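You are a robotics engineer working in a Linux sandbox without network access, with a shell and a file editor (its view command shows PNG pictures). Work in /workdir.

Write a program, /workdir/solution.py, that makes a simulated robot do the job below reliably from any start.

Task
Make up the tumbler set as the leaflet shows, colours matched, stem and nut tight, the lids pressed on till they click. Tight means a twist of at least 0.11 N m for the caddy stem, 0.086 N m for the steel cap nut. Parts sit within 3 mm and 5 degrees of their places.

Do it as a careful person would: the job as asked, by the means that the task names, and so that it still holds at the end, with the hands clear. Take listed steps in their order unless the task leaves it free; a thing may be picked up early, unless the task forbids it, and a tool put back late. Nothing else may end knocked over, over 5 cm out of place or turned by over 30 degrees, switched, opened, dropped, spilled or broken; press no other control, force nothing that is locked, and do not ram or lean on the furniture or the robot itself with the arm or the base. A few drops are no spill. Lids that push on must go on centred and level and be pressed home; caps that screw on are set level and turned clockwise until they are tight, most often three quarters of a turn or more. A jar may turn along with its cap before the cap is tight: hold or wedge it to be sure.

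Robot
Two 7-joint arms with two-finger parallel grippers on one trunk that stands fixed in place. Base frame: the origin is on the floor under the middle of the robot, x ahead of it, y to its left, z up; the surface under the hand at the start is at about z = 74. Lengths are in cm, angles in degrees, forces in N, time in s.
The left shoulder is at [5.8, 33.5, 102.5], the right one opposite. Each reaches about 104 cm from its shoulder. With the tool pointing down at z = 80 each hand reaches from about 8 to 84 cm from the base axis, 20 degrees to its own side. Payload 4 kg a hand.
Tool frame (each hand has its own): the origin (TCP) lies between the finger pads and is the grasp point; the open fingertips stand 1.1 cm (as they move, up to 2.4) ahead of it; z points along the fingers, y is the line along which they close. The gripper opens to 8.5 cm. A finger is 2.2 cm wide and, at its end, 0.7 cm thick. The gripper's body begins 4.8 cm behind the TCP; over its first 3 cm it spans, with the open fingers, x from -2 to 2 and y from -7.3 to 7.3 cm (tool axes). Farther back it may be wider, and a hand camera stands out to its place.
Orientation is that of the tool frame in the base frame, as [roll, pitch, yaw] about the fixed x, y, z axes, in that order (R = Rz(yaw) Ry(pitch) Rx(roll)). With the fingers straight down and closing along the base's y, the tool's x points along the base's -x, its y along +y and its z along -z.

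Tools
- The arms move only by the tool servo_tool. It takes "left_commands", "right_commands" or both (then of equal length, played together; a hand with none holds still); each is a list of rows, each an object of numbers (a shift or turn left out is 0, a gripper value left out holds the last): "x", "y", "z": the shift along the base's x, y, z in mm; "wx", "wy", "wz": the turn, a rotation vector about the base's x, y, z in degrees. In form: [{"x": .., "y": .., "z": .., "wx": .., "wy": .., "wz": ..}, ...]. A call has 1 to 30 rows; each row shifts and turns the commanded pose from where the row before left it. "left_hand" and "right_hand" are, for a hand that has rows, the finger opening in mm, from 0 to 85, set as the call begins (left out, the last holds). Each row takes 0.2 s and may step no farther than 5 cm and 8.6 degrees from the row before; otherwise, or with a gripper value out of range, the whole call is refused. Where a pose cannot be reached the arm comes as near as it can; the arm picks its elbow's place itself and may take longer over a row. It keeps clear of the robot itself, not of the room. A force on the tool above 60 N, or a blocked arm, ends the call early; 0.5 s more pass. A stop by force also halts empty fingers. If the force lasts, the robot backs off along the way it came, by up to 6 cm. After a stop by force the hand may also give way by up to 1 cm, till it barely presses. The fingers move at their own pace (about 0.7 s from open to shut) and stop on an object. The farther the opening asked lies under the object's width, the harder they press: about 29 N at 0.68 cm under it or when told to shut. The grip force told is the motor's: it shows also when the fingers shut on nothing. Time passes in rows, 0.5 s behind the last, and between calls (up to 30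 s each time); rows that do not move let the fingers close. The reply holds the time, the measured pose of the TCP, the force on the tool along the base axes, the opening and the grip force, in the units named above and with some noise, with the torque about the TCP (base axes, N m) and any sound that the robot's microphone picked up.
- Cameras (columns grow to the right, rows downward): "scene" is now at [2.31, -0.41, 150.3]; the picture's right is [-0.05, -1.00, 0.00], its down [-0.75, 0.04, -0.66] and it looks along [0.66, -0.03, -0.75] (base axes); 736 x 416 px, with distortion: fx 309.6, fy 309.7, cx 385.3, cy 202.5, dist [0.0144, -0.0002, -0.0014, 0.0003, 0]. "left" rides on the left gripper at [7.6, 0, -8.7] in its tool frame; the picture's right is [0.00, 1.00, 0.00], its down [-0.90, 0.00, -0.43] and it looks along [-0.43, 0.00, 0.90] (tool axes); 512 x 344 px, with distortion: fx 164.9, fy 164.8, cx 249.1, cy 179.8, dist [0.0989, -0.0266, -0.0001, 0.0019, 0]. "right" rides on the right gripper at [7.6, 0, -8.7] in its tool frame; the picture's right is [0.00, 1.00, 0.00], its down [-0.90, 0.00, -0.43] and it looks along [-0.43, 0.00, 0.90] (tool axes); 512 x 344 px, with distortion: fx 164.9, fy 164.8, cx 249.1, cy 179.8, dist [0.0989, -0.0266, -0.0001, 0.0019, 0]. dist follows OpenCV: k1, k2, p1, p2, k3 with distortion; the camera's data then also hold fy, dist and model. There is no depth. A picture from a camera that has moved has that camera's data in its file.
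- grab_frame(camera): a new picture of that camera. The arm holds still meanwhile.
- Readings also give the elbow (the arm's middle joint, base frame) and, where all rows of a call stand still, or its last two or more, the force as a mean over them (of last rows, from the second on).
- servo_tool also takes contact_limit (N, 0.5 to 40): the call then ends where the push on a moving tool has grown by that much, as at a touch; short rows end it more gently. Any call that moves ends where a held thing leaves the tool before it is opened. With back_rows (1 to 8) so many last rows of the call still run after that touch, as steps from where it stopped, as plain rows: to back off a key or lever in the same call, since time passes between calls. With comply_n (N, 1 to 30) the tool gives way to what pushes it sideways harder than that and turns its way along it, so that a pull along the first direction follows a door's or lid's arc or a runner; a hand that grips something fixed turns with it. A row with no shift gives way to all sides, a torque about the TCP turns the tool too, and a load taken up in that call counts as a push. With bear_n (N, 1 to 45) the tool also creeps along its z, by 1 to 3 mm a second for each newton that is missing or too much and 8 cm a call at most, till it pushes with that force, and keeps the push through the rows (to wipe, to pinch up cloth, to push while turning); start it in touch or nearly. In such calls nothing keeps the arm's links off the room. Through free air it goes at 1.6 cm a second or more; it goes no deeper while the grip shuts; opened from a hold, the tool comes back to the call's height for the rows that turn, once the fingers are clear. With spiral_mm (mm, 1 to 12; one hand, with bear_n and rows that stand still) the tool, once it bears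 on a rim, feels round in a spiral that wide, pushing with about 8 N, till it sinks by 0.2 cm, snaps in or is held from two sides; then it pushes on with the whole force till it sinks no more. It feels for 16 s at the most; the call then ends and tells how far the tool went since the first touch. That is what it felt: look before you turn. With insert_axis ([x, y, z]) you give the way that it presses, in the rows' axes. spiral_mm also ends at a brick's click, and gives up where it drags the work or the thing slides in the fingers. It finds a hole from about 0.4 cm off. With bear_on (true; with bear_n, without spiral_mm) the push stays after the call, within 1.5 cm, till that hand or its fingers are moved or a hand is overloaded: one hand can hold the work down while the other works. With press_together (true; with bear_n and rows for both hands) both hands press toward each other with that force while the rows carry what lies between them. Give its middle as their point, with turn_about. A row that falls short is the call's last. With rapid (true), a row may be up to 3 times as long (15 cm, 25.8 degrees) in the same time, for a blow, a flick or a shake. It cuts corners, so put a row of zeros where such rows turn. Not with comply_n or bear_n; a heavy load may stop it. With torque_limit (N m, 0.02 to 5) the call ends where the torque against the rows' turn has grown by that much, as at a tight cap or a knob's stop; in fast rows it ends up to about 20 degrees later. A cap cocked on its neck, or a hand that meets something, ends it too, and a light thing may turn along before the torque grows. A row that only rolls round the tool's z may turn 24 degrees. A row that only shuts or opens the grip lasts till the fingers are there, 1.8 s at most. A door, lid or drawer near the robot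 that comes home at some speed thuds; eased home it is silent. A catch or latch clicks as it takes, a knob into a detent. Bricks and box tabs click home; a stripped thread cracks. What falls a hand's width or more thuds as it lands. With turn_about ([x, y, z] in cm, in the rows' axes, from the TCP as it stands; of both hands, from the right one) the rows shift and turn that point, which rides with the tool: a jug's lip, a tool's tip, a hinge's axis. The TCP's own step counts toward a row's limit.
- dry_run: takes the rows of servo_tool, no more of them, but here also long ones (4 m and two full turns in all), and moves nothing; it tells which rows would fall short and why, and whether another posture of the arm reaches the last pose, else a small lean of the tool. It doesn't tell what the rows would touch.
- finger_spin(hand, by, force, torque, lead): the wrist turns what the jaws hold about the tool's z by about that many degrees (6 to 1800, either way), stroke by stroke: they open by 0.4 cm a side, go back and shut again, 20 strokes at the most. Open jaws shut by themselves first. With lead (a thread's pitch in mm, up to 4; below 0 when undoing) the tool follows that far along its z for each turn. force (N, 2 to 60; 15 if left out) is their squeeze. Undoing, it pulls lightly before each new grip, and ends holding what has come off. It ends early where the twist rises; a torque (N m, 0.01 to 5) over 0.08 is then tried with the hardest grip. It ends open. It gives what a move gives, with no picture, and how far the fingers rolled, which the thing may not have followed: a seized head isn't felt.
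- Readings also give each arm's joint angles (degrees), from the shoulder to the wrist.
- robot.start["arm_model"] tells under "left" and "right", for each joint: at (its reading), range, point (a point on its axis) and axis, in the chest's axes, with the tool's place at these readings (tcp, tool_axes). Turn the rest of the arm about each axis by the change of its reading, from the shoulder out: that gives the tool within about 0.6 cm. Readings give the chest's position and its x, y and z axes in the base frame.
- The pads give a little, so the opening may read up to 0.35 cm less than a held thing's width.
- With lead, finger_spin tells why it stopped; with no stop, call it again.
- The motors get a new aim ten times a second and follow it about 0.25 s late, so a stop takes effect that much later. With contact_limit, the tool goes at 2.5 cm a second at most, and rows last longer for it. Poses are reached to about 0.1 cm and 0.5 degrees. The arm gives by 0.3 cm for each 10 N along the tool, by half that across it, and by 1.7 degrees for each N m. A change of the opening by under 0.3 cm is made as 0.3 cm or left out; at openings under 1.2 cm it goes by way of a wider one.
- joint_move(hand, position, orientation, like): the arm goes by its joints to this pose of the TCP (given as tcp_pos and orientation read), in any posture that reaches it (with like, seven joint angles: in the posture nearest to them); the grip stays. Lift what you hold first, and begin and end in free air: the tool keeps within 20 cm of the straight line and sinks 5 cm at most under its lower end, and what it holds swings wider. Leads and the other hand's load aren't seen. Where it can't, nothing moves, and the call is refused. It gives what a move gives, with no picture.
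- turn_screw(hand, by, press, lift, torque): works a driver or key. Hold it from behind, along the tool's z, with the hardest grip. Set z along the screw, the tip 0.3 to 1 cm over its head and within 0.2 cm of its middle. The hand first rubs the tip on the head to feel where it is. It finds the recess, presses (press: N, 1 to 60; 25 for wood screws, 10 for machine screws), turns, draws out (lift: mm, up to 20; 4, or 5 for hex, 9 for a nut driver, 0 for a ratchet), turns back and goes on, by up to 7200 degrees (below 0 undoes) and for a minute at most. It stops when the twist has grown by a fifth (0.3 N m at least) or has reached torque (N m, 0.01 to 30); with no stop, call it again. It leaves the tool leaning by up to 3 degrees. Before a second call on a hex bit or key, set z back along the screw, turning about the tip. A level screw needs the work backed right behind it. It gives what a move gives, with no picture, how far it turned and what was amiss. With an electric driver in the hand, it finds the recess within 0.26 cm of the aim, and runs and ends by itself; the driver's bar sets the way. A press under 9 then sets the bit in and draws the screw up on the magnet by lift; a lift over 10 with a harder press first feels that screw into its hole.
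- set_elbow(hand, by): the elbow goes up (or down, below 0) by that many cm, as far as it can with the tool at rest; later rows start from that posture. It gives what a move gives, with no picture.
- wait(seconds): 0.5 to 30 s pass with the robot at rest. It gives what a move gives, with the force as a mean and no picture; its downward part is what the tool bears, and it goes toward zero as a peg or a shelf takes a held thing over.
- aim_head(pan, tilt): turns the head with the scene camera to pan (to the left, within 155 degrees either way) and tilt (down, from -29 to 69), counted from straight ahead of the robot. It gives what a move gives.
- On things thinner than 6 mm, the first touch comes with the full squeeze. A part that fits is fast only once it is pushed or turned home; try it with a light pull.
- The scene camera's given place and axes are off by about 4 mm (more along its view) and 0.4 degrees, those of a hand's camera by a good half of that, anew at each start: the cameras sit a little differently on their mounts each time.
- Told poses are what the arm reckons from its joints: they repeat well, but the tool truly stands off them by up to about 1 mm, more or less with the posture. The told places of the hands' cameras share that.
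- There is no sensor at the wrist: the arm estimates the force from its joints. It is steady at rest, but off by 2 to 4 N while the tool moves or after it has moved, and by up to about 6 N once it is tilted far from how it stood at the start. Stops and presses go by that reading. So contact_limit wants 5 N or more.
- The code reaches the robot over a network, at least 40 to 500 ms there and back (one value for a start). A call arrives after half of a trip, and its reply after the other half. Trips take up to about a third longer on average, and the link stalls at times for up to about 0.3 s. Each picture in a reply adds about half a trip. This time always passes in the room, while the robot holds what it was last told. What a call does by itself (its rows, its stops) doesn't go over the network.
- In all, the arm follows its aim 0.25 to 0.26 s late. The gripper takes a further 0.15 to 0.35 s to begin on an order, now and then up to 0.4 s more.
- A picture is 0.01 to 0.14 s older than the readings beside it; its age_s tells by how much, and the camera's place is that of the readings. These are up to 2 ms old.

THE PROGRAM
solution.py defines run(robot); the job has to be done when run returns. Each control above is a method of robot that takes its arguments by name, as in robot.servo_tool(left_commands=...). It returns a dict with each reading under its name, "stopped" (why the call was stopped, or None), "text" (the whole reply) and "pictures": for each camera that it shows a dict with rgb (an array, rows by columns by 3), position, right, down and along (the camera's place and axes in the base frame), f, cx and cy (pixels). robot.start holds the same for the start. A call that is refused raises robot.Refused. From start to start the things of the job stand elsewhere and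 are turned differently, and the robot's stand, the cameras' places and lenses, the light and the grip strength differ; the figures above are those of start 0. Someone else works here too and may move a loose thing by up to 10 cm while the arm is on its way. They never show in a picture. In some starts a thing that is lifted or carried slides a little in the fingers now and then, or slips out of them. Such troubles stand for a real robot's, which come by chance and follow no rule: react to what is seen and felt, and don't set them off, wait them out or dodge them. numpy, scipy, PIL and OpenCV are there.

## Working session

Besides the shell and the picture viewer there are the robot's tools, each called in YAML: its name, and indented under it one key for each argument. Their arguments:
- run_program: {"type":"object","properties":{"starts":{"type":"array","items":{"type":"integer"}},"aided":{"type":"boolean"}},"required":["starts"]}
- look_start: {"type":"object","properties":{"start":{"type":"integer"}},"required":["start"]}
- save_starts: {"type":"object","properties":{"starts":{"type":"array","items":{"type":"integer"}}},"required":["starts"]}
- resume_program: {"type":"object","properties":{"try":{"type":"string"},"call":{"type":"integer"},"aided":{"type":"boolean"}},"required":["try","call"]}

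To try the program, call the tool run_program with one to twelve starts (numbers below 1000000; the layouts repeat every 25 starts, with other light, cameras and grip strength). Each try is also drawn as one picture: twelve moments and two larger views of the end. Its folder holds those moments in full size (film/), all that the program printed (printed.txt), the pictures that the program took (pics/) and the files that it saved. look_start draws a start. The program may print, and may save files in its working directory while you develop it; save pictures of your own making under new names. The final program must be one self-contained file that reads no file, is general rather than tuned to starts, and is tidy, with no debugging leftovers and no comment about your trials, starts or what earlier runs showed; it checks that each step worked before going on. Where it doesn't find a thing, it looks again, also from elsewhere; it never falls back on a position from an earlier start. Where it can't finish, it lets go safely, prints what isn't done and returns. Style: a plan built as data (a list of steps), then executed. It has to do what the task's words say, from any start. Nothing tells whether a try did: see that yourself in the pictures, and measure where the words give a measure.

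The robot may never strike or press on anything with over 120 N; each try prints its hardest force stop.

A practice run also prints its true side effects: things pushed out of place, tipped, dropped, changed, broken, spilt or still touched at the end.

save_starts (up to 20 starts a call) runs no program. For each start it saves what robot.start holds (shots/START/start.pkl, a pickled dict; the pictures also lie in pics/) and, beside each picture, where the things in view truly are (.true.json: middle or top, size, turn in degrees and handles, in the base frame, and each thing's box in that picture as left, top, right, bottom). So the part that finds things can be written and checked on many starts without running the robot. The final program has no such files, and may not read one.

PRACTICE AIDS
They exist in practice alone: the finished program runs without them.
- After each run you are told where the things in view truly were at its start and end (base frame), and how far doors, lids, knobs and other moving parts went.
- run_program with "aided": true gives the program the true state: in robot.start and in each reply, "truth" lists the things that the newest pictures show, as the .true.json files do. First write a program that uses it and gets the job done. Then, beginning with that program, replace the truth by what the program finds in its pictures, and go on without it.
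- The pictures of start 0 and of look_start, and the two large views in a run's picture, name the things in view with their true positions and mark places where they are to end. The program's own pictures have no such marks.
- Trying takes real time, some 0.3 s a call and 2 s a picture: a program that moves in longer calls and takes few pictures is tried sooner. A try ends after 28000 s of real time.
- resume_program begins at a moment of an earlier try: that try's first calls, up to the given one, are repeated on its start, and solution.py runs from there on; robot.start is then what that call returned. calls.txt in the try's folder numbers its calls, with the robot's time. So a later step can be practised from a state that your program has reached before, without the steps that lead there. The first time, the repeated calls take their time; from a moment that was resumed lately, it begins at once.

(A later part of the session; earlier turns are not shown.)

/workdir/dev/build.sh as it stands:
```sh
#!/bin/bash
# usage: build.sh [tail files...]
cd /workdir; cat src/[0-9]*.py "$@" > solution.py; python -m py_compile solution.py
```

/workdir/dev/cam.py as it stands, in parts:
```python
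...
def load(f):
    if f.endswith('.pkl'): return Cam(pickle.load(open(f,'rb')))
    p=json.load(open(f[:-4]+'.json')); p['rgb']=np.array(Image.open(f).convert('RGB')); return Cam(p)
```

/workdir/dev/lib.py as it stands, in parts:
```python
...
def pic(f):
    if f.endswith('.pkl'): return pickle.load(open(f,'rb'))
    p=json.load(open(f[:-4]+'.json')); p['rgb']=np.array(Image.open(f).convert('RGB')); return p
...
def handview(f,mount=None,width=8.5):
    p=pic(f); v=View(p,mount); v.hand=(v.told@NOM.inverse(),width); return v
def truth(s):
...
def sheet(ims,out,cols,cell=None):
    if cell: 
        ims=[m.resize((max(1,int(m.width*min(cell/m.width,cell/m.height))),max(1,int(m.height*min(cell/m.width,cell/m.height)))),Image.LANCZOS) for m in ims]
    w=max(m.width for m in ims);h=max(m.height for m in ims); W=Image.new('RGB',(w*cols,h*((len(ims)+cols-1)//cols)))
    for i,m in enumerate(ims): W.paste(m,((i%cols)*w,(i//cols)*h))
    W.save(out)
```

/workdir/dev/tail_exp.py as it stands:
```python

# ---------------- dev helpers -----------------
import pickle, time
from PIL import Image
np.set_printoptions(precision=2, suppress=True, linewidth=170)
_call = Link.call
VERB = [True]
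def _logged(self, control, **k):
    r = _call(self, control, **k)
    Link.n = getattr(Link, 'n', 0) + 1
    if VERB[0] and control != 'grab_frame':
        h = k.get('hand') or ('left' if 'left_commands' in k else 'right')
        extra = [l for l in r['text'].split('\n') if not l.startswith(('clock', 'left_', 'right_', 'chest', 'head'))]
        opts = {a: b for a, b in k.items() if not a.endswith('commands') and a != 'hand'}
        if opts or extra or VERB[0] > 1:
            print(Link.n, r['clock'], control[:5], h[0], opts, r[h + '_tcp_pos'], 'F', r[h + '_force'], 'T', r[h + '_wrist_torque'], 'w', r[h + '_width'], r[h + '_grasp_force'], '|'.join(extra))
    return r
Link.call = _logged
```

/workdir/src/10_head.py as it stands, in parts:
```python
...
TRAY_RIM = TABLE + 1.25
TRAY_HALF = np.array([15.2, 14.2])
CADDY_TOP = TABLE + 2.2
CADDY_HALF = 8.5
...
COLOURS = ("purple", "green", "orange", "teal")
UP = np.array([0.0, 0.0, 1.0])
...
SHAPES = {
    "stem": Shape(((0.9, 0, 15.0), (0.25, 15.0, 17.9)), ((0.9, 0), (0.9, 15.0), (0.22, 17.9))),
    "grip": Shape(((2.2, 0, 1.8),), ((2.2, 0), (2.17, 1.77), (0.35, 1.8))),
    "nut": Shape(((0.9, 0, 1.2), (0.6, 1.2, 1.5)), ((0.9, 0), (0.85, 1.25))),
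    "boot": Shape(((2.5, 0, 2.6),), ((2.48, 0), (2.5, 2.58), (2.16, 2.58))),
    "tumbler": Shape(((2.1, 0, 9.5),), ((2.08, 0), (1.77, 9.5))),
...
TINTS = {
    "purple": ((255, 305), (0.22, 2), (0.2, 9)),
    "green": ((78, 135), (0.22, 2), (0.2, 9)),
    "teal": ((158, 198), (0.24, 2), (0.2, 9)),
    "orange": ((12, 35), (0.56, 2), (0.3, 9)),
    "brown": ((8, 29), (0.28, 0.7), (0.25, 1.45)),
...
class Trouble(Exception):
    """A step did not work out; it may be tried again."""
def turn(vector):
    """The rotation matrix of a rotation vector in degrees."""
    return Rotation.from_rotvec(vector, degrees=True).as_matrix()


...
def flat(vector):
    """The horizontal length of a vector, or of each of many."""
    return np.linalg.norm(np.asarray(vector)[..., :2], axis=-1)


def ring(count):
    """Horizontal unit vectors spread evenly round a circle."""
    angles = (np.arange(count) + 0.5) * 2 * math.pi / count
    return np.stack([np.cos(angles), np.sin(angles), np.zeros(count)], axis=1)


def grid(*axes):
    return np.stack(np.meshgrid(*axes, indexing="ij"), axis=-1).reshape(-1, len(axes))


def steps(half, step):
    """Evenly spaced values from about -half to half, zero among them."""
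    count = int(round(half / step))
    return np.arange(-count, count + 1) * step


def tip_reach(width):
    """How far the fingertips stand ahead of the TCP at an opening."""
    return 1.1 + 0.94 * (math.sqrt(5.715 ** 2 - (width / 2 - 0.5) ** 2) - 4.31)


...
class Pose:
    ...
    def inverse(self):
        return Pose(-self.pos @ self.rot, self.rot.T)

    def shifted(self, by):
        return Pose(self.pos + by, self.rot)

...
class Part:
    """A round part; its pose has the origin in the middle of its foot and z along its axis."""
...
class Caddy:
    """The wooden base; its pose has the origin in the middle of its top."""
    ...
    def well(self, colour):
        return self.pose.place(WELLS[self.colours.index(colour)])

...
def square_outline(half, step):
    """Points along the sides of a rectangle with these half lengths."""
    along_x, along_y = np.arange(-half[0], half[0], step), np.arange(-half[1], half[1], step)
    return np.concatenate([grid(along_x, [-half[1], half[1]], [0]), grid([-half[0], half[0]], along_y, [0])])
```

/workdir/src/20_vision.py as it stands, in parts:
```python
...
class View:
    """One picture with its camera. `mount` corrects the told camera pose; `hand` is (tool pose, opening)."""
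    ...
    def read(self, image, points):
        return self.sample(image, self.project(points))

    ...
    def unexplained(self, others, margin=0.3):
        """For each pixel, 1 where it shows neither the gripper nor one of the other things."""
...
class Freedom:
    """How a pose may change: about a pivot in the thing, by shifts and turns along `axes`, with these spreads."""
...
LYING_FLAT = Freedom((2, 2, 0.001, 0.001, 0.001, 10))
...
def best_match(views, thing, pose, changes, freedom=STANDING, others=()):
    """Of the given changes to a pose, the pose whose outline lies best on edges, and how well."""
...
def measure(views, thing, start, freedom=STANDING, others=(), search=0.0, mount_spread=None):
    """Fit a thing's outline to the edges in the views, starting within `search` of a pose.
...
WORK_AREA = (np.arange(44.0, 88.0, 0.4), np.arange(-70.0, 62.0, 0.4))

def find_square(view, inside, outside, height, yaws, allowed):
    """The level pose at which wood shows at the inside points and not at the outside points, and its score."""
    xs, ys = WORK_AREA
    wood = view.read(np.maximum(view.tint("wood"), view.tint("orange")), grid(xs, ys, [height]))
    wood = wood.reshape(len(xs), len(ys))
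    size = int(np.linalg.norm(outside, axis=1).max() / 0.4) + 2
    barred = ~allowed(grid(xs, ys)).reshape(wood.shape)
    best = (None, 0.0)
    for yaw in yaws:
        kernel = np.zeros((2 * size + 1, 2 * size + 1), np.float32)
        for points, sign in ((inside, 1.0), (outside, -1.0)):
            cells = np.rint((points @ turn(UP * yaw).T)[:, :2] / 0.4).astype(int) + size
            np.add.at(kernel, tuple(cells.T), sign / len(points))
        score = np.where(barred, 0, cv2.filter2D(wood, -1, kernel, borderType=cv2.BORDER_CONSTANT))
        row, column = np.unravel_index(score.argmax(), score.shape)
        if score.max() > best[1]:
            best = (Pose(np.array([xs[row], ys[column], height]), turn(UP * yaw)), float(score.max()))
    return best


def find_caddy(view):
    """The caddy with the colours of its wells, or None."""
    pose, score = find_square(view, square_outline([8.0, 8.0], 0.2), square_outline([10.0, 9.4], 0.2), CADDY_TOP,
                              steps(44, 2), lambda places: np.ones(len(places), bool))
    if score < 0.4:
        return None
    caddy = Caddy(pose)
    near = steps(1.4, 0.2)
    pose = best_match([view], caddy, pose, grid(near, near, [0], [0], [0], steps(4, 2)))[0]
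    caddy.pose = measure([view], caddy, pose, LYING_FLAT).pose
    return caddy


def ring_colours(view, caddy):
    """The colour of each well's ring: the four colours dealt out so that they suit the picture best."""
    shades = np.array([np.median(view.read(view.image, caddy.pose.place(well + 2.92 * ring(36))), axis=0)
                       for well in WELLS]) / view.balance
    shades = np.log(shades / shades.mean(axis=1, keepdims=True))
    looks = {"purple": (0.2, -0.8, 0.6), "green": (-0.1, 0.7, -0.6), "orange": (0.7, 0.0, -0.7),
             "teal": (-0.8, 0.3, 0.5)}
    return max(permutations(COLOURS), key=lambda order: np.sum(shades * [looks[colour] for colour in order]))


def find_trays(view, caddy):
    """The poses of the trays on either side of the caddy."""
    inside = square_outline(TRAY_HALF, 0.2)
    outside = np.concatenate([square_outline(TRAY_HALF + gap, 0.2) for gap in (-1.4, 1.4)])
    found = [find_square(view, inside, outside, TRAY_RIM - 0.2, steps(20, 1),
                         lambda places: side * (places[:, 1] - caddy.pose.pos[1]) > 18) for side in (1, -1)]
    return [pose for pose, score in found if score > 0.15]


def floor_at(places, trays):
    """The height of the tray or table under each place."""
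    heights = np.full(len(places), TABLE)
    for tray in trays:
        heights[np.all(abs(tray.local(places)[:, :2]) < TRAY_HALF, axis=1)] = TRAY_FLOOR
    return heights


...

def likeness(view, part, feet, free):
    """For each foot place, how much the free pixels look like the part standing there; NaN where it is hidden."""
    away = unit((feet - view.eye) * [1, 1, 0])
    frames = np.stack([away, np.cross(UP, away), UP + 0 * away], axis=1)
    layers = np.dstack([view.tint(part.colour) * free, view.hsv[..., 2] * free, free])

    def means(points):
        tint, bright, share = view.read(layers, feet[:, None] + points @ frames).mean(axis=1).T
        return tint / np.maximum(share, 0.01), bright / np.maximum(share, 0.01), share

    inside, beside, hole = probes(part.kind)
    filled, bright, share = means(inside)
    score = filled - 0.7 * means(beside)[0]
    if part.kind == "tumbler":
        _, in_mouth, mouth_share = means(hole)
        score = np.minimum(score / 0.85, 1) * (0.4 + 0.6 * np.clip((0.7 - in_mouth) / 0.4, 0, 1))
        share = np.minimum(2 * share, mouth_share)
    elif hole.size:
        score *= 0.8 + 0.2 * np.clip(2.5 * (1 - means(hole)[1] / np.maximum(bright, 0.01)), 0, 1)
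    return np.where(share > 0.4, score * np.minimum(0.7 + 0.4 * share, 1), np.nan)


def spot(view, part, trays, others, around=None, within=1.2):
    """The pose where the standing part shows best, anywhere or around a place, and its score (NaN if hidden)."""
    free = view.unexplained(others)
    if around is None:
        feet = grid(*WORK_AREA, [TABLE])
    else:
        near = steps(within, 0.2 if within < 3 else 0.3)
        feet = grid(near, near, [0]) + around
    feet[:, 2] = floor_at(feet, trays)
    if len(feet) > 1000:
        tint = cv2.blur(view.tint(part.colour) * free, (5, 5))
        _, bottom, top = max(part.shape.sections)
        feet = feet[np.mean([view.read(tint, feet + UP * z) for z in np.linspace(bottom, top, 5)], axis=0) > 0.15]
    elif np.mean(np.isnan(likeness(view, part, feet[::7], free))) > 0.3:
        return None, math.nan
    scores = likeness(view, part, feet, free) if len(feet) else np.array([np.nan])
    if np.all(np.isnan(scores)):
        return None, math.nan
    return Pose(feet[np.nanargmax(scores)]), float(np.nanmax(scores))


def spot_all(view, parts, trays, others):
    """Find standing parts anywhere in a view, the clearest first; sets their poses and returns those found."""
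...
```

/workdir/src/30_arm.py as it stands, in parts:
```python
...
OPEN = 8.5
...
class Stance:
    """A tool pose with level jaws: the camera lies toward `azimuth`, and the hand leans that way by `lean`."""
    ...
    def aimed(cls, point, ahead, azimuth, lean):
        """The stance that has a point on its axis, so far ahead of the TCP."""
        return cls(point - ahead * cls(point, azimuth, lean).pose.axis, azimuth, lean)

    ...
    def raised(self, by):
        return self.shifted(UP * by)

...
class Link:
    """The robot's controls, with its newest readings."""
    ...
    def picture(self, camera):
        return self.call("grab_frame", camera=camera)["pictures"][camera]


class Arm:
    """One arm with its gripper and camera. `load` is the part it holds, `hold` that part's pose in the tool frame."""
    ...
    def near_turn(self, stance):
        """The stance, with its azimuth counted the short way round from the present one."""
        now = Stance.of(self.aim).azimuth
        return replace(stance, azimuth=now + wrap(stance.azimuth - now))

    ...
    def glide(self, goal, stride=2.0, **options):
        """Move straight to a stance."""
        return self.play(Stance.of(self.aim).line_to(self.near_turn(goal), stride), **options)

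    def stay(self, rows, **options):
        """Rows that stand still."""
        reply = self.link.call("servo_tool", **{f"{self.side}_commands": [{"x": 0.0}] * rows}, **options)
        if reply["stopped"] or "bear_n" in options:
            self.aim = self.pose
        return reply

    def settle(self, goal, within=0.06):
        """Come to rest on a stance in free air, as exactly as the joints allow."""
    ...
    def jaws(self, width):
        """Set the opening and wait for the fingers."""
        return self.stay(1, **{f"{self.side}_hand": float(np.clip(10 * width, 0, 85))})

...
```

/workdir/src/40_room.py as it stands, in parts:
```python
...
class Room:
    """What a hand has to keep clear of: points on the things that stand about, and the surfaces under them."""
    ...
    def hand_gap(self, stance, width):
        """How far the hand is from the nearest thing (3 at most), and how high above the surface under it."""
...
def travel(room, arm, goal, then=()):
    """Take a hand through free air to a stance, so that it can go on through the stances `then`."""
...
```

View /tmp/a.png

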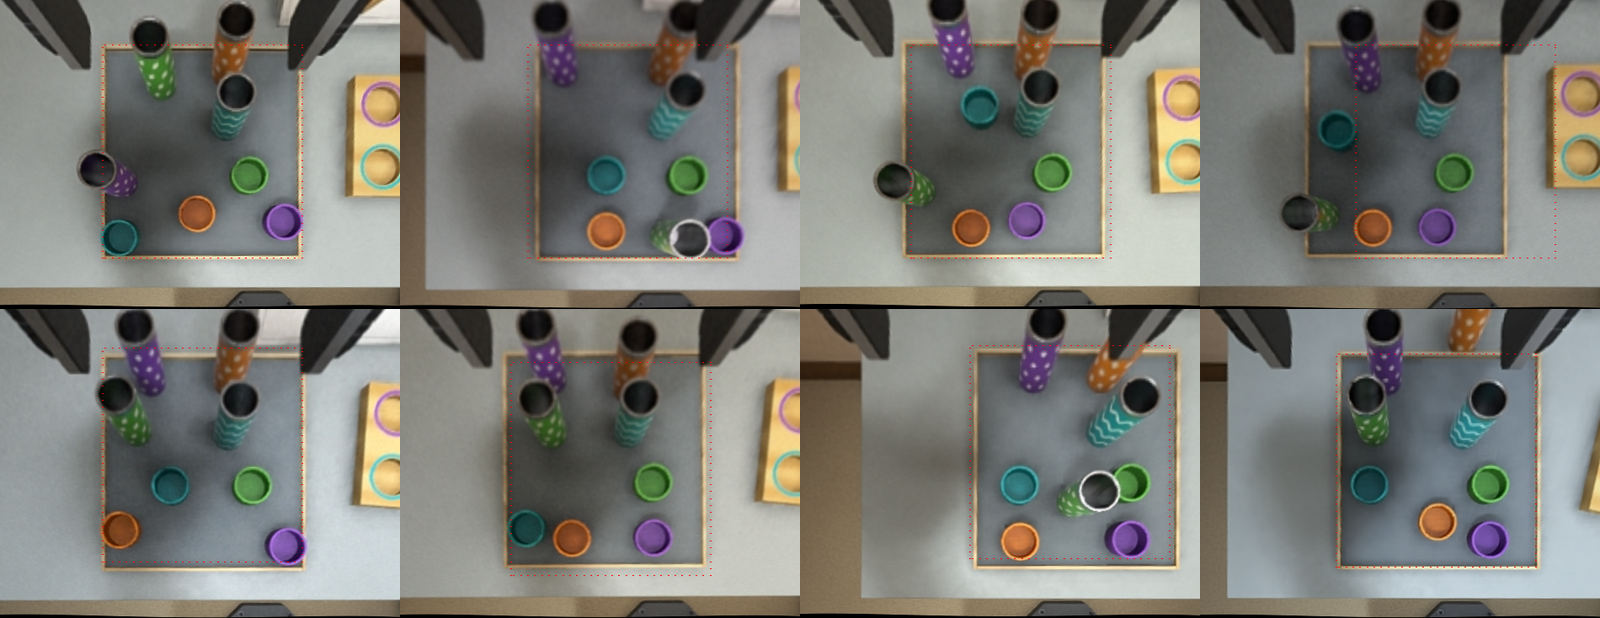

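```bash
cd /workdir && python - <<'E'
p='/workdir/src/20_vision.py'; s=open(p).read()
s=s.replace('''def find_square(view, inside, outside, height, yaws, allowed):
    """The level pose at which wood shows at the inside points and not at the outside points, and its score."""
    xs, ys = WORK_AREA
    wood = view.read(np.maximum(view.tint("wood"), view.tint("orange")), grid(xs, ys, [height]))
    wood = wood.reshape(len(xs), len(ys))
    size = int(np.linalg.norm(outside, axis=1).max() / 0.4) + 2
    barred = ~allowed(grid(xs, ys)).reshape(wood.shape)
    best = (None, 0.0)
''','''def find_square(view, inside, outside, height, yaws, others=(), span=(-70, 62)):
    """The level pose at which wood shows at the inside points and not at the outside points, and its score."""
    xs, ys = WORK_AREA
    wood = np.maximum(view.tint("wood"), view.tint("orange")) * view.unexplained(others, 0.8)
    wood = view.read(wood, grid(xs, ys, [height])).reshape(len(xs), len(ys))
    size = int(np.linalg.norm(outside, axis=1).max() / 0.4) + 2
    barred = (ys < min(span)) | (ys > max(span))
    best = (None, 0.0)
''')
s=s.replace('''                              steps(44, 2), lambda places: np.ones(len(places), bool))''','''                              steps(44, 2))''')
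a=s.index('def find_trays'); b=s.index('def floor_at')
s=s[:a]+'''def find_tray(view, caddy, outward):
    """The pose of the tray to the left (1) or right (-1) of the caddy, or None."""
    inside = square_outline(TRAY_HALF, 0.2)
    outside = np.concatenate([square_outline(TRAY_HALF + gap, 0.2) for gap in (-1.4, 1.4)])
    span = caddy.pose.pos[1] + outward * np.array([CADDY_HALF + TRAY_HALF[1] - 2, 60])
    pose, score = find_square(view, inside, outside, TRAY_RIM - 0.1, steps(20, 1), [caddy], span)
    return pose if score > 0.15 else None


'''+s[b:]
s=s.replace('''def likeness(view, part, feet, free):
    """For each foot place, how much the free pixels look like the part standing there; NaN where it is hidden."""
''','''def glint(view, feet, free):
    """For each foot place, how much it looks like bare steel: a grey highlight, darker all round; NaN if hidden."""
    top = feet + UP * (SHAPES["nut"].height - 0.2)
    layers = np.dstack([view.hsv[..., 2], view.hsv[..., 1], free])
    middle, around = view.read(layers, top), view.read(layers, top[:, None] + 0.85 * ring(10))
    contrast = (middle[:, 0] - around[..., 0].max(axis=1)) / np.maximum(middle[:, 0], 0.3)
    grey = np.clip((0.42 - np.maximum(middle[:, 1], np.median(around[..., 1], axis=1))) / 0.12, 0, 1)
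    shown = (middle[:, 2] > 0.9) & (around[..., 2].mean(axis=1) > 0.75)
    return np.where(shown, np.clip(contrast / 0.25, 0, 1.5) * grey, np.nan)


def likeness(view, part, feet, free):
    """For each foot place, how much the free pixels look like the part standing there; NaN where it is hidden."""
    if part.kind == "nut":
        return glint(view, feet, free)
''')
s=s.replace('''    if len(feet) > 1000:
        tint = cv2.blur''','''    if len(feet) > 1000 and part.colour in TINTS:
        tint = cv2.blur''')
s=s.replace("    elif np.mean(np.isnan(likeness(view, part, feet[::7], free))) > 0.3:","    elif len(feet) <= 1000 and np.mean(np.isnan(likeness(view, part, feet[::7], free))) > 0.3:")
open(p,'w').write(s)
E
cat > /tmp/t.py <<'E'
import sys; sys.path.insert(0,'dev')
from lib import *
for s in range(1,13):
    t0=time.time(); sv=View(pic(f'/workdir/runs/005_start{s}/x_scene.pkl')); cad=find_caddy(sv); T=truth(s)
    tr0=[find_tray(sv,cad,o) for o in (1,-1)]
    vs=[handview(f'runs/005_start{s}/x_{n}.pkl') for n in ('l0','r0')]
    tr=[find_tray(v,cad,o) for v,o in zip(vs,(1,-1))]
    line=' '.join(f'{flat(a.pos-b.pos):.1f}' for a,b in zip(tr0,tr))
    L=[Part(k,c) for k in ('tumbler','boot') for c in COLOURS]
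    R=[Part(k,c) for k,cols in [('lid',COLOURS),('stem',['wood']),('holder',['wood']*4),('grip',['brown'])] for c in cols]
    for v,parts in zip(vs,(L,R)):
        f=spot_all(v,parts,tr,[cad])
        for p in parts:
            if p.pose is None: line+=f' {p.name} NONE'; continue
            key='straw' if p.kind=='holder' else p.name
            oth=[cad]+[q for q in f if q is not p]
            sc=spot(v,p,tr,oth,p.pose.pos)[1]
            fit=measure([v],p,p.pose,others=oth,search=.6); p.pose=fit.pose
            e=min(flat(p.pose.pos[:2]-t[:2]) for t in T[key]) if key in T else -1
            line+=f' {p.colour[0]}{p.kind[0]}:{sc*100:.0f},{fit.support*100:.0f}'+(f'/{e:.1f}' if e>.6 else '')
    st=[Part('straw','steel',p.pose) for p in R if p.kind=='holder' and p.pose]
    n=Part('nut','steel'); oth=[cad]+[p for p in R if p.pose]+st
    pose,sc=spot(vs[1],n,tr,oth); n.pose=pose; pose2,sc2=spot(vs[1],n,tr,oth+[Part('lid','',pose)])
    print(s,line,'NUT',pose.pos,round(sc,2),pose2.pos,round(sc2,2),round(time.time()-t0,1))
E
python /tmp/t.py
```

```text
1 4.4 0.4 pt:100,82 gt:100,76 ot:93,90 tt:100,88 pb:100,83 gb:100,95 ob:97,100 tb:100,86 pl:100,87 gl:100,91 ol:99,80 tl:100,97 ws:94,85 wh:98,95 wh:95,90 wh:93,87 wh:92,89 bg:93,98 NUT [ 68.  -22.4  74.6] 1.5 [ 44.  -39.6  74. ] 0.91 1.4
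2 0.8 1.6 pt:100,87 green tumbler NONE ot:76,79 tt:100,75 pb:85,71 gb:100,95 ob:98,100 tb:97,97 pl:100,87 gl:100,84 ol:98,77 tl:100,94 ws:nan,93 wh:97,91 wh:96,80 wh:93,92 wh:92,92 bg:99,91 NUT [ 49.6 -42.   74.6] 1.5 [71.2  9.2 74. ] 0.61 1.4
3 19.1 0.0 pt:100,83/0.8 gt:100,88 ot:90,89/0.7 tt:100,90 pb:100,100 gb:100,97 ob:100,100 tb:100,90 pl:80,98 gl:85,81 ol:73,77 tl:99,75 ws:88,89 wh:97,86 wh:94,89 wh:95,86 wh:85,84 bg:91,96 NUT [ 51.6 -33.2  74.6] 1.5 [ 48.8 -40.8  74. ] 0.51 1.5
4 0.9 1.1 pt:100,83 gt:97,90 ot:81,87 tt:100,87 pb:100,91 gb:100,98 ob:100,100 tb:100,94 pl:100,79 gl:93,86 ol:83,81 tl:100,84 stem NONE wh:97,88 wh:97,91 wh:93,91 wh:91,53/6.3 bg:100,97 NUT [ 65.2 -36.   74.6] 1.5 [ 44.  -39.6  74. ] 1.11 1.4
5 18.2 5.6 pt:100,77 gt:100,79 ot:77,83 tt:100,87 pb:100,90 gb:100,95 ob:100,94 tb:100,95 pl:100,77 green lid NONE ol:66,51/50.1 tl:100,91 stem NONE wh:94,86 wh:91,56/6.6 wh:95,95 wh:92,94 bg:86,97 NUT [ 64.8 -28.   74.6] 1.37 [ 44.  -39.6  74. ] 0.65 1.5
6 1.4 0.9 pt:100,80 gt:100,82 ot:80,76 tt:94,78 pb:100,99 gb:100,97 ob:99,100 tb:100,91 pl:100,88 gl:96,73 ol:99,82 tl:100,90 stem NONE wh:99,86 wh:97,83 wh:98,64/6.0 wh:90,94 bg:100,98 NUT [ 61.2 -24.4  74.6] 1.5 [ 50.4 -16.8  74.6] 0.53 1.5
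7 28.2 1.3 pt:100,85/0.9 gt:76,68/0.9 orange tumbler NONE tt:100,75/1.0 pb:100,92/0.8 gb:97,83/0.9 ob:100,86 tb:94,78 pl:100,79 gl:94,99 ol:100,88 tl:100,80 ws:92,98 wh:99,87 wh:97,95 wh:95,95 wh:nan,51/20.3 bg:96,98 NUT [ 72.  -42.   74.6] 1.5 [82.4 28.4 74. ] 0.73 1.4
8 0.4 0.8 pt:100,88 gt:100,98 ot:97,74 tt:100,89 pb:100,96 gb:100,96 ob:94,90 tb:100,97 pl:100,91 gl:80,100 ol:100,86 tl:100,87 stem NONE wh:98,86 wh:97,83 wh:95,91 wh:80,92 bg:99,97 NUT [ 65.6 -50.8  74. ] 1.49 [ 55.6 -47.6  74.6] 0.81 1.4
9 0.4 0.9 pt:100,82 gt:100,92 orange tumbler NONE tt:100,77 pb:100,96 gb:100,96 ob:100,88 tb:100,95 pl:100,87 gl:98,62 ol:98,84 tl:100,68 ws:nan,86 wh:95,89 wh:94,88 wh:93,91 wh:93,91 bg:88,94 NUT [ 70.  -31.2  74.6] 1.5 [66.8 13.2 74. ] 0.64 1.4
10 0.9 1.3 pt:100,83 green tumbler NONE ot:92,84 tt:100,83 pb:100,97 gb:100,98 ob:100,95 tb:99,82 pl:100,90 gl:100,92 ol:94,85 tl:100,89 stem NONE wh:99,94 wh:99,89 wh:97,77/7.1 wh:98,89 bg:82,98 NUT [ 51.6 -23.2  74.6] 1.41 [ 50.  -43.6  74. ] 0.95 1.5
11 3.7 2.9 pt:100,75 gt:100,79 ot:81,75 tt:96,78 pb:100,95 gb:100,94 ob:99,86 tb:100,91 pl:100,77 gl:93,79 ol:97,79 tl:100,95 ws:88,88 wh:97,86 wh:96,91 wh:94,84 wh:82,80 bg:98,99 NUT [ 66.4 -23.2  74.6] 1.5 [ 44.  -39.6  74.6] 0.69 1.4
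12 0.9 1.4 pt:100,79 gt:97,71 ot:85,82 tt:99,82 pb:100,97 gb:100,97 ob:100,100 tb:100,90 pl:100,81 gl:100,81 ol:91,82 tl:100,97 ws:nan,91 wh:98,83 wh:95,95 wh:93,88 wh:92,92 bg:84,90 NUT [ 74.4 -45.2  74. ] 1.18 [ 55.6 -42.8  74.6] 0.66 1.4
```

```bash
cd /workdir && cat > /tmp/t.py <<'E'
import sys; sys.path.insert(0,'dev')
from lib import *
ims=[]
for s in (1,3,5,7):
    sv=View(pic(f'/workdir/runs/005_start{s}/x_scene.pkl')); cad=find_caddy(sv)
    v=handview(f'runs/005_start{s}/x_l0.pkl')
    for w in (sv,v):
        xs=np.arange(88,44,-.2); ys=np.arange(62,-10,-.2)
        top=w.read(np.maximum(w.tint('wood'),w.tint('orange'))*255,grid(xs,ys,[75.15])).reshape(len(xs),len(ys))
        ims.append(Image.fromarray(top.astype(np.uint8)).convert('RGB'))
    tr=find_tray(sv,cad,1); print(tr.pos,find_tray(v,cad,1).pos)
    P=grid([tr.pos[0]-15.2],np.arange(-10,10,4)+tr.pos[1],[75.2])[:,None]+grid(steps(1.5,.1),[0],[0]); h=v.read(v.hsv,P); print(h[np.arange(len(h)),h[...,1].argmax(1)].round(2).tolist())
sheet(ims,'/tmp/a.png',4)
E
python /tmp/t.py
```

```text
[64.4  29.2  75.15] [60.   29.2  75.15]
[[38.04999923706055, 0.2199999988079071, 1.159999966621399], [39.41999816894531, 0.20000000298023224, 1.7300000190734863], [40.900001525878906, 0.23000000417232513, 1.090000033378601], [35.43000030517578, 0.27000001072883606, 1.649999976158142], [32.25, 0.3400000035762787, 1.3300000429153442]]
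[64.4  28.   75.15] [59.2  46.4  75.15]
[[40.15999984741211, 0.20999999344348907, 1.3200000524520874], [38.470001220703125, 0.20999999344348907, 1.5199999809265137], [38.709999084472656, 0.2199999988079071, 1.2000000476837158], [35.900001525878906, 0.25, 1.590000033378601], [31.299999237060547, 0.3400000035762787, 1.340000033378601]]
[65.2  29.2  75.15] [59.2  46.4  75.15]
[[272.5799865722656, 0.49000000953674316, 0.8500000238418579], [36.75, 0.23000000417232513, 1.5199999809265137], [37.5, 0.23999999463558197, 1.409999966621399], [34.25, 0.27000001072883606, 1.590000033378601], [32.90999984741211, 0.33000001311302185, 1.409999966621399]]
[65.6  19.6  75.15] [59.6  47.2  75.15]
[[270.8500061035156, 0.800000011920929, 0.47999998927116394], [274.0899963378906, 0.5600000023841858, 0.7699999809265137], [37.290000915527344, 0.25, 1.7000000476837158], [37.59000015258789, 0.25999999046325684, 1.7300000190734863], [19.719999313354492, 0.9300000071525574, 0.9300000071525574]]
```

View /tmp/a.png

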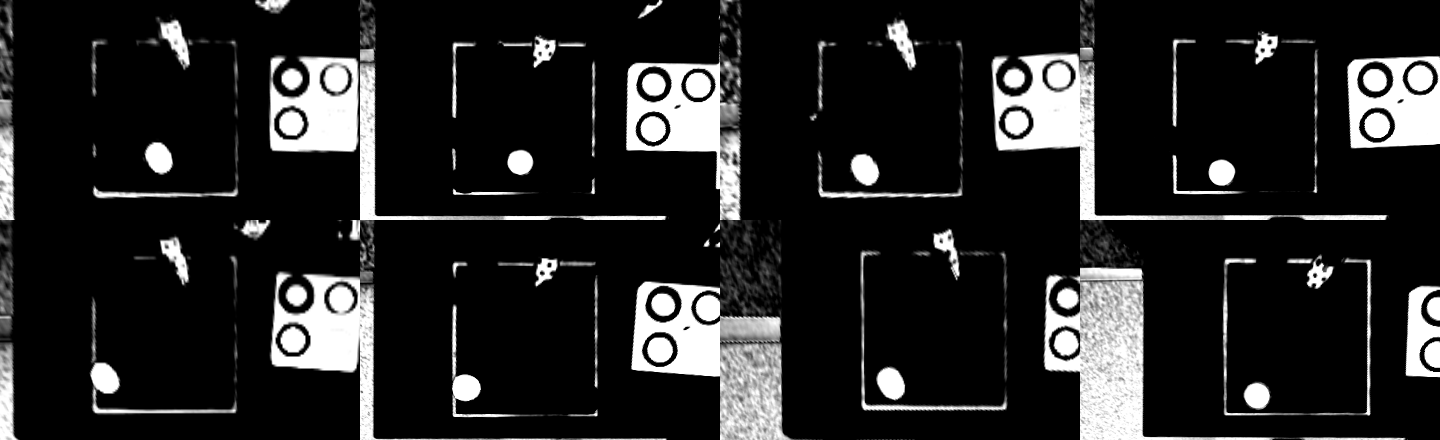

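```bash
cd /workdir && python - <<'E'
p='/workdir/src/20_vision.py'; s=open(p).read()
a=s.index('def find_square'); b=s.index('def ring_colours')
s=s[:a]+'''def from_above(view, layer, height):
    """A map of the work area at a height, read from a layer of the picture."""
    return view.read(layer.astype(np.float32), grid(*WORK_AREA, [height])).reshape(len(WORK_AREA[0]), -1)


def find_square(chart, inside, outside, height, yaws):
    """The level pose at which the chart is high at the inside points and low at the outside points, and its score."""
    size = int(np.linalg.norm(outside, axis=1).max() / 0.4) + 2
    best = (None, 0.0)
    for yaw in yaws:
        kernel = np.zeros((2 * size + 1, 2 * size + 1), np.float32)
        for points, sign in ((inside, 1.0), (outside, -1.0)):
            cells = np.rint((points @ turn(UP * yaw).T)[:, :2] / 0.4).astype(int) + size
            np.add.at(kernel, tuple(cells.T), sign / len(points))
        score = cv2.filter2D(chart, -1, kernel, borderType=cv2.BORDER_CONSTANT)
        row, column = np.unravel_index(score.argmax(), score.shape)
        if score.max() > best[1]:
            best = (Pose(np.array([WORK_AREA[0][row], WORK_AREA[1][column], height]), turn(UP * yaw)), score.max())
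    return best


def find_caddy(view):
    """The caddy, or None."""
    wood = from_above(view, np.maximum(view.tint("wood"), view.tint("orange")), CADDY_TOP)
    pose, score = find_square(wood, square_outline([8.0, 8.0], 0.2), square_outline([10.0, 9.4], 0.2), CADDY_TOP,
                              steps(44, 2))
    if score < 0.4:
        return None
    caddy = Caddy(pose)
    near = steps(1.4, 0.2)
    pose = best_match([view], caddy, pose, grid(near, near, [0], [0], [0], steps(4, 2)))[0]
    caddy.pose = measure([view], caddy, pose, LYING_FLAT).pose
    return caddy


'''+s[b:]
a=s.index('def find_tray'); b=s.index('def floor_at')
s=s[:a]+'''def find_tray(view, caddy, outward):
    """The pose of the tray to the left (1) or right (-1) of the caddy, known by its thin wooden rim, or None."""
    red, _, blue = (view.smooth / view.balance).transpose(2, 0, 1)
    warmth = from_above(view, (red - blue) / (red + blue + 20), TRAY_RIM)
    lines = np.clip(cv2.morphologyEx(warmth, cv2.MORPH_TOPHAT, np.ones((5, 5))) / 0.1, 0, 1)
    lines *= from_above(view, view.unexplained([caddy]), TRAY_RIM) * (outward * (WORK_AREA[1] - caddy.pose.pos[1]) > 0)
    outside = np.concatenate([square_outline(TRAY_HALF + gap, 0.2) for gap in (-1.4, 1.4)])
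    pose, score = find_square(lines.astype(np.float32), square_outline(TRAY_HALF, 0.2), outside, TRAY_RIM, steps(20, 1))
    return pose if score > 0.25 else None


'''+s[b:]
open(p,'w').write(s)
E
cat > /tmp/t.py <<'E'
import sys; sys.path.insert(0,'dev')
from lib import *
for s in range(1,13):
    t0=time.time(); sv=View(pic(f'/workdir/runs/005_start{s}/x_scene.pkl')); cad=find_caddy(sv); T=truth(s)
    tr0=[find_tray(sv,cad,o) for o in (1,-1)]
    vs=[handview(f'runs/005_start{s}/x_{n}.pkl') for n in ('l0','r0')]
    tr=[find_tray(v,cad,o) for v,o in zip(vs,(1,-1))]
    print(s,[(b.pos[:2].round(1).tolist(),round(b.yaw),round(float(flat(a.pos-b.pos)),1),round(a.yaw)) for a,b in zip(tr0,tr)],round(time.time()-t0,1))
E
python /tmp/t.py
```

```text
1 [([64.4, 29.2], 0, 0.0, 1), ([65.2, -26.0], -1, 0.4, -1)] 0.6
2 [([64.4, 24.4], 0, 0.9, -1), ([62.4, -32.0], -2, 1.6, -2)] 0.6
3 [([64.8, 29.2], 0, 1.4, 0), ([64.8, -27.6], -5, 0.0, -4)] 0.6
4 [([64.8, 28.8], 0, 0.9, 0), ([63.2, -28.0], -4, 0.9, -5)] 0.5
5 [([64.0, 28.8], 0, 1.3, 0), ([64.4, -29.2], 0, 1.1, -1)] 0.6
6 [([64.4, 28.8], 0, 1.4, 0), ([64.4, -30.4], 1, 1.3, 1)] 0.6
7 [([64.4, 18.8], 0, 1.6, 0), ([65.6, -37.6], -1, 1.3, -1)] 0.6
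8 [([64.4, 24.0], 0, 0.0, -1), ([64.8, -33.6], 0, 0.8, -1)] 0.6
9 [([64.4, 29.2], 0, 0.8, 0), ([63.6, -28.8], 0, 0.6, 0)] 0.5
10 [([64.0, 28.8], 0, 1.3, 0), ([64.0, -29.2], -1, 1.3, 0)] 0.5
11 [([64.4, 28.8], 0, 1.4, 0), ([62.8, -27.6], -3, 1.8, -2)] 0.5
12 [([64.4, 29.2], 0, 0.6, 1), ([64.4, -29.2], 0, 1.4, 0)] 0.5
```

```bash
cd /workdir && cat > src/50_bench.py <<'E'

# ----------------------------------------------------------------------------------------------
# What is known of the table
# ----------------------------------------------------------------------------------------------

class Bench:
    """The caddy, the trays and the parts, where they were last seen; a part that is not found has no pose."""

    def __init__(self):
        self.caddy, self.trays = None, {}
        self.parts = [Part(kind, colour) for kind in ("tumbler", "boot", "lid") for colour in COLOURS]
        self.parts += [Part("stem", "wood"), Part("grip", "brown")] + [Part("holder", "wood") for _ in COLOURS]
        self.parts += [Part("straw", "steel") for _ in COLOURS] + [Part("nut", "steel")]

    def of_kind(self, kind):
        return [part for part in self.parts if part.kind == kind]

    def part(self, kind, colour=None):
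        return next(part for part in self.of_kind(kind) if colour in (None, part.colour))

    def things(self, *but):
        return [thing for thing in [self.caddy] + self.parts if thing.pose is not None and thing not in but]

    def room(self, *but):
        return Room(self.things(*but), list(self.trays.values()), self.caddy)

    def move_caddy(self, pose):
        """The caddy is now at this pose, and all that is fitted to it with it."""
        change = pose @ self.caddy.pose.inverse()
        for part in self.parts:
            if part.fitted:
                part.pose = change @ part.pose
        self.caddy.pose = pose

    def stand_straws(self):
        for straw, holder in zip(self.of_kind("straw"), self.of_kind("holder")):
            straw.pose = holder.pose

    def search(self, view, parts):
        """Look anywhere in a view for those of the parts that have no pose."""
        trays = list(self.trays.values())
        spot_all(view, [part for part in parts if part.pose is None and part.colour in TINTS], trays, self.things())

    def sighted(self, view, part, within=1.2):
        """Whether a standing part shows near its place (None if that is hidden); if so its pose is measured anew."""
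        trays = list(self.trays.values())
        others = [thing for thing in self.things(part) if flat(thing.pose.pos - part.pose.pos) > 1.0]
        pose, score = spot(view, part, trays, others, part.pose.pos, within)
        if pose is None or score < 0.55:
            return None if pose is None else False
        fit = measure([view], part, pose, others=others, search=0.6)
        part.pose = fit.pose if fit.good else pose
        return True
E
cat > src/60_job.py <<'E'

# ----------------------------------------------------------------------------------------------
# Handling parts
# ----------------------------------------------------------------------------------------------

@dataclass(frozen=True)
class Fitting:
    """How a kind of part is held and where it goes.

    The jaws take it by `diameter`, between the heights `lowest` and `top`, with one of the `leans`. When fitted, its
    foot is `seat` above the caddy's top, having gone `depth` into or over the part of the kind `base`.
    """
    diameter: float
    lowest: float
    top: float
    leans: tuple
    seat: float
    depth: float
    base: str = None

    def stance(self, foot, azimuth, lean):
        tips = self.lowest + 1.1 * abs(math.sin(math.radians(lean)))
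        bite = min(1.5, (self.top - tips) / 2 / math.cos(math.radians(lean)))
        pinch = foot + UP * (tips + bite * math.cos(math.radians(lean)))
        return Stance.aimed(pinch, tip_reach(self.diameter) - bite, azimuth, lean)


FITTINGS = {
    "stem": Fitting(1.8, 11.7, 15.0, (0, 8, 15, 25), 0.0, 1.1),
    "grip": Fitting(4.4, 0.3, 1.8, (0, 10, 20), 15.0, 2.9, "stem"),
    "nut": Fitting(1.8, 0.3, 1.3, (0,), 16.8, 1.1, "grip"),
    "boot": Fitting(5.0, 1.45, 2.6, (12, 18, 24), -1.2, 1.2),
    "tumbler": Fitting(4.2, 6.5, 9.5, (10, 18, 26, 0), -0.8, 2.2, "boot"),
    "lid": Fitting(4.4, 0.65, 1.7, (0, 8, 15, 22), 8.0, 0.7, "tumbler"),
    "straw": Fitting(1.2, 11.0, 14.2, (30, 40, 20, 50), -0.5, 10.2, "lid"),
}
SLACK = 1.8
PARKED = (42.0, 50.0, 112.0)
WORKING_X = 58.0


def reaches(room, arm, stance_at, width, rise, lift=None):
    """The ways round at which a hand can come down by `rise` to a stance, as (merit, stance), the best first."""
    found = []
    for azimuth in range(0, 360, 10):
        stance = stance_at(azimuth)
        ease = min(arm.chain.ease(stance), arm.chain.ease(stance.raised(lift or rise)))
        if ease > 0:
            gaps = np.array([room.hand_gap(stance.raised(height), width) for height in np.linspace(0, rise, 4)])
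            gap, above_floor = gaps.min(axis=0)
            if gap > 0.3 and above_floor > 0.12:
                found.append((min(gap, 1.6) + 0.15 * min(ease, 4) - abs(azimuth - 180) / 900, stance))
    return sorted(found, key=lambda entry: -entry[0])


class Job:
    def __init__(self, robot):
        self.link = Link(robot)
        self.arms = [Arm(self.link, side) for side in ("left", "right")]
        self.bench = Bench()
        self.caddy_home = None

    # -- moving about

    def go(self, arm, choices, rise=0.0):
        """Take a hand to `rise` above the first of the stances that it can get to; returns that stance."""
        for other in self.arms:
            if other is not arm:
                self.park(other)
        room = self.bench.room(arm.load)
        for stance in choices:
            if travel(room, arm, stance.raised(rise), then=[stance]):
                return arm.near_turn(stance)
        raise Trouble(f"the {arm.side} hand finds no free way")

    def park(self, arm):
        place = np.array(PARKED) * [1, arm.chain.outward, 1]
        if np.linalg.norm(arm.pose.pos - place) > 3:
            room = self.bench.room(arm.load)
            if not any(travel(room, arm, Stance(place, 180 + arm.chain.outward * swing, 0)) for swing in (15, 60, 180)):
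                raise Trouble(f"the {arm.side} hand finds no way aside")

    def look(self, arm):
        view = arm.look()
        if arm.load:
            arm.load.pose = view.hand[0] @ arm.hold
        return view

    # -- looking over the table

    def survey(self):
        bench = self.bench
        for arm in self.arms:
            arm.glide(arm.stance.raised(max(0.0, 102 - arm.pose.pos[2])))
            arm.glide(Stance(np.array(PARKED) * [1, arm.chain.outward, 1], 180 + 15 * arm.chain.outward, 0), 4)
        self.arms[0].stay(2)
        view = View(self.link.picture("scene"))
        bench.caddy = find_caddy(view)
        if bench.caddy is None:
            raise Trouble("the caddy is not to be seen")
        bench.caddy.colours = ring_colours(view, bench.caddy)
        for arm in self.arms:
            tray = find_tray(view, bench.caddy, arm.chain.outward)
            if tray:
                bench.trays[arm.side] = tray
        bench.search(view, bench.parts)
        bench.stand_straws()

    def calibrate(self, arm):
        """Find how the hand's camera sits on its mount, from several views of the caddy's rings."""
        caddy, side, views = self.bench.caddy, arm.chain.outward, []
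        for offset, swing, lean in (((-3, 0, 12), 0, 5), ((-1, 0, 5), 0, 28), ((-3, 3, 7), 80, 10), ((-3, -2, 7), -25, 15)):
            self.go(arm, [Stance(caddy.pose.pos + np.array(offset) * [1, side, 1] - [back, 0, 0], 180 + side * swing, lean)
                          for back in (0, 3, 6)])
            views.append(self.look(arm))
        near = steps(2.0, 0.15)
        start = best_match(views[:1], caddy, caddy.pose, grid(near, near, [0], [0], [0], steps(3, 1)))[0]
        fit = measure(views, caddy, start, Freedom((2, 2, 0.05, 0.05, 0.05, 10)), mount_spread=(0.3,) * 3 + (0.4,) * 3)
        if fit.support < 0.8:
            raise Trouble("the caddy's rings are not where they were seen")
        arm.mount, arm.balance = views[0].told.inverse() @ views[0].pose, views[0].balance
        return Pose(np.r_[fit.pose.pos[:2], CADDY_TOP], turn(UP * fit.pose.yaw))

    def look_over(self, arm):
        """Look down on an arm's side of the table and place what stands there."""
        bench = self.bench
        tray = bench.trays.get(arm.side)
        middle = tray.pos[1] if tray else bench.caddy.pose.pos[1] + 28 * arm.chain.outward
        self.go(arm, [Stance(np.array([x, middle, 100.0]), 180 + 10 * arm.chain.outward, 12) for x in (63, 58)])
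        view = self.look(arm)
        tray = find_tray(view, bench.caddy, arm.chain.outward)
        if tray:
            bench.trays[arm.side] = tray
        for part in bench.parts:
            if part.pose and not part.fitted and part.kind != "straw" and abs(part.pose.pos[1] - middle) < 30:
                bench.sighted(view, part, 1.8)
        bench.search(view, bench.parts)
        bench.stand_straws()
        nut = bench.part("nut")
        if nut.pose is None and arm.side == "right":
            pose, score = spot(view, nut, list(bench.trays.values()), bench.things())
            nut.pose = pose if score > 0.8 else None

    def get_bearings(self):
        bench = self.bench
        self.survey()
        for arm in self.arms:
            pose = self.calibrate(arm)
            shift = pose.pos - bench.caddy.pose.pos
            for part in bench.parts:
                part.pose = part.pose and part.pose.shifted(shift)
            bench.trays = {side: tray.shifted(shift) for side, tray in bench.trays.items()}
            bench.caddy.pose = pose
            self.look_over(arm)

    def measure_caddy(self, view, search=0.8):
        bench = self.bench
        fit = measure([view], bench.caddy, bench.caddy.pose, LYING_FLAT, bench.things(bench.caddy), search)
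        if fit.good:
            bench.move_caddy(fit.pose)
        return fit.good

    def draw_caddy_near(self):
        """Pinch the wood between the near wells and slide the caddy to where the hands reach over it upright."""
        bench, arm = self.bench, self.arms[1]
        caddy = bench.caddy

        def pinch():
            return Stance.aimed(caddy.pose.place([-4.4, 0, -0.7]), tip_reach(4.1), 180 + caddy.pose.yaw, 0)

        arm.jaws(5.3)
        self.go(arm, [pinch()], 4.0)
        if not self.measure_caddy(self.look(arm), 1.5):
            raise Trouble("the caddy is not where it was")
        self.caddy_home = self.caddy_home or caddy.pose
        stance, shift = pinch(), np.array([WORKING_X - caddy.pose.pos[0], 0, 0])
        arm.settle(stance.raised(1.5), 0.15)
        arm.glide(stance, 0.5, contact_limit=8)
        arm.jaws(3.3)
        arm.glide(stance.shifted(shift), 0.8)
        arm.jaws(5.3)
        bench.move_caddy(caddy.pose.shifted(shift))
        arm.settle(stance.shifted(shift).raised(5), 0.3)
        if not self.measure_caddy(self.look(arm), 1.5):
            raise Trouble("the caddy did not come along")

    # -- picking up

    def seat(self, part, colour=None):
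        """Where the foot of a part is to end."""
        caddy = self.bench.caddy
        middle = caddy.pose.pos if part.kind in ("stem", "grip", "nut") else caddy.well(colour or part.colour)
        return middle + UP * FITTINGS[part.kind].seat

    def grasps(self, arm, part, foot, lean, rise):
        """The stances from which a hand can take a part at a place, or leave it there."""
        fitting = FITTINGS[part.kind]
        stacked = [other for other in self.bench.parts if other.pose and flat(other.pose.pos - foot) < 1.0]
        return reaches(self.bench.room(part, *stacked), arm, lambda azimuth: fitting.stance(foot, azimuth, lean),
                       fitting.diameter + SLACK, rise)

    def choose_hand(self, part, goal, rise):
        """The arm and the lean that best take a part from its place to the goal, or None."""
        best, choice = 0.0, None
        for arm in self.arms:
            for rank, lean in enumerate(FITTINGS[part.kind].leans):
                taking = self.grasps(arm, part, part.pose.pos, lean, 4.0)
                leaving = taking and self.grasps(arm, part, goal, lean, rise)
                if len(taking) > 1 and len(leaving) > 1:
                    merit = min(taking[1][0], leaving[1][0]) - 0.12 * rank
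                    if merit > best:
                        best, choice = merit, (arm, lean)
        return choice

    def pick(self, arm, part, lean):
        fitting = FITTINGS[part.kind]
        arm.jaws(OPEN)
        stance = self.go(arm, [stance for _, stance in self.grasps(arm, part, part.pose.pos, lean, 4.0)], 4.0)
        view = self.look(arm)
        if part.kind == "straw":
            fit = measure([view], part, part.pose, Freedom((1, 1, 0.001, 2, 2, 0.001)), self.bench.things(part), 0.5)
            part.pose = fit.pose
        elif not self.bench.sighted(view, part):
            raise Trouble(f"the {part.name} is not where it was")
        stance = fitting.stance(part.pose.pos, stance.azimuth, lean)
        arm.jaws(fitting.diameter + SLACK)
        arm.glide(stance.raised(0.5), 0.6, contact_limit=10)
        arm.settle(stance)
        arm.jaws(fitting.diameter - 0.8)
        arm.load, arm.hold = part, arm.pose.inverse() @ part.pose
        arm.hold.pos[1] = 0.0
        return stance
E
cat >> dev/tail_exp.py <<'E'

import sys, io, os, types
class _P(pickle.Pickler):
    def persistent_id(self, o):
        if o is ROBOT[0]: return 'robot'
        if isinstance(o, type) and globals().get(o.__name__) is o and o.__name__ in KINDS: return o.__name__
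class _U(pickle.Unpickler):
    def persistent_load(self, n): return ROBOT[0] if n == 'robot' else globals()[n]
KINDS = ('Job', 'Bench', 'Arm', 'Link', 'Chain', 'Pose', 'Part', 'Caddy', 'Stance', 'View')
ROBOT = [object()]
def dump(o, name):
    with open(name, 'wb') as f: _P(f).dump(o)
def undump(name):
    with open(name, 'rb') as f: return _U(f).load()
def checkpoint(job, tag):
    job.link.readings.pop('pictures', None)
    job.n = Link.n; dump(job, f'ck_{tag}.pkl'); print('CHECKPOINT', tag, 'call', Link.n)
def restore(robot, path):
    ROBOT[0] = robot; job = undump('/workdir/runs/' + path); Link.n = job.n; return job
_look = Job.look
def _saved_look(self, arm):
    v = _look(self, arm)
    dump(dict(pic=self.link.readings['pictures'][arm.side], mount=arm.mount, balance=arm.balance, hand=v.hand, bench=self.bench, load=arm.load, hold=arm.hold), f'v{Link.n:03d}.pkl')
    return v
Job.look = _saved_look
E
sed -i "s/if not l.startswith(('clock', 'left_', 'right_', 'chest', 'head'))\]/if not l.startswith(('clock', 'left_', 'right_', 'chest', 'head')) and 'joints allow' not in l]/" dev/tail_exp.py
cat > dev/e2.py <<'E'
def run(robot):
    ROBOT[0] = robot
    job = Job(robot); VERB[0] = 0
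    job.get_bearings(); print([(p.name, p.pose and p.pose.pos.round(2).tolist()) for p in job.bench.parts], job.bench.caddy.pose.pos, [a.mount.pos for a in job.arms])
    job.draw_caddy_near(); print(job.bench.caddy.pose.pos)
    checkpoint(job, 'near')
    VERB[0] = 1
    stem = job.bench.part('stem'); arm, lean = job.choose_hand(stem, job.seat(stem), 3.0); print(arm.side, lean)
    st = job.pick(arm, stem, lean); print(stem.pose.pos, arm.hold.pos)
    job.look(arm); VERB[0] = 2
    arm.glide(st.raised(1), .3); arm.glide(st.raised(4), .5); arm.stay(2); job.look(arm)
    VERB[0] = 1
    st = job.go(arm, [s for _, s in job.grasps(arm, stem, job.seat(stem), lean, 3.0)], 1.6)
    job.look(arm)
    checkpoint(job, 'hover')
E
dev/build.sh dev/tail_exp.py dev/e2.py
```

```text
(no output)
```

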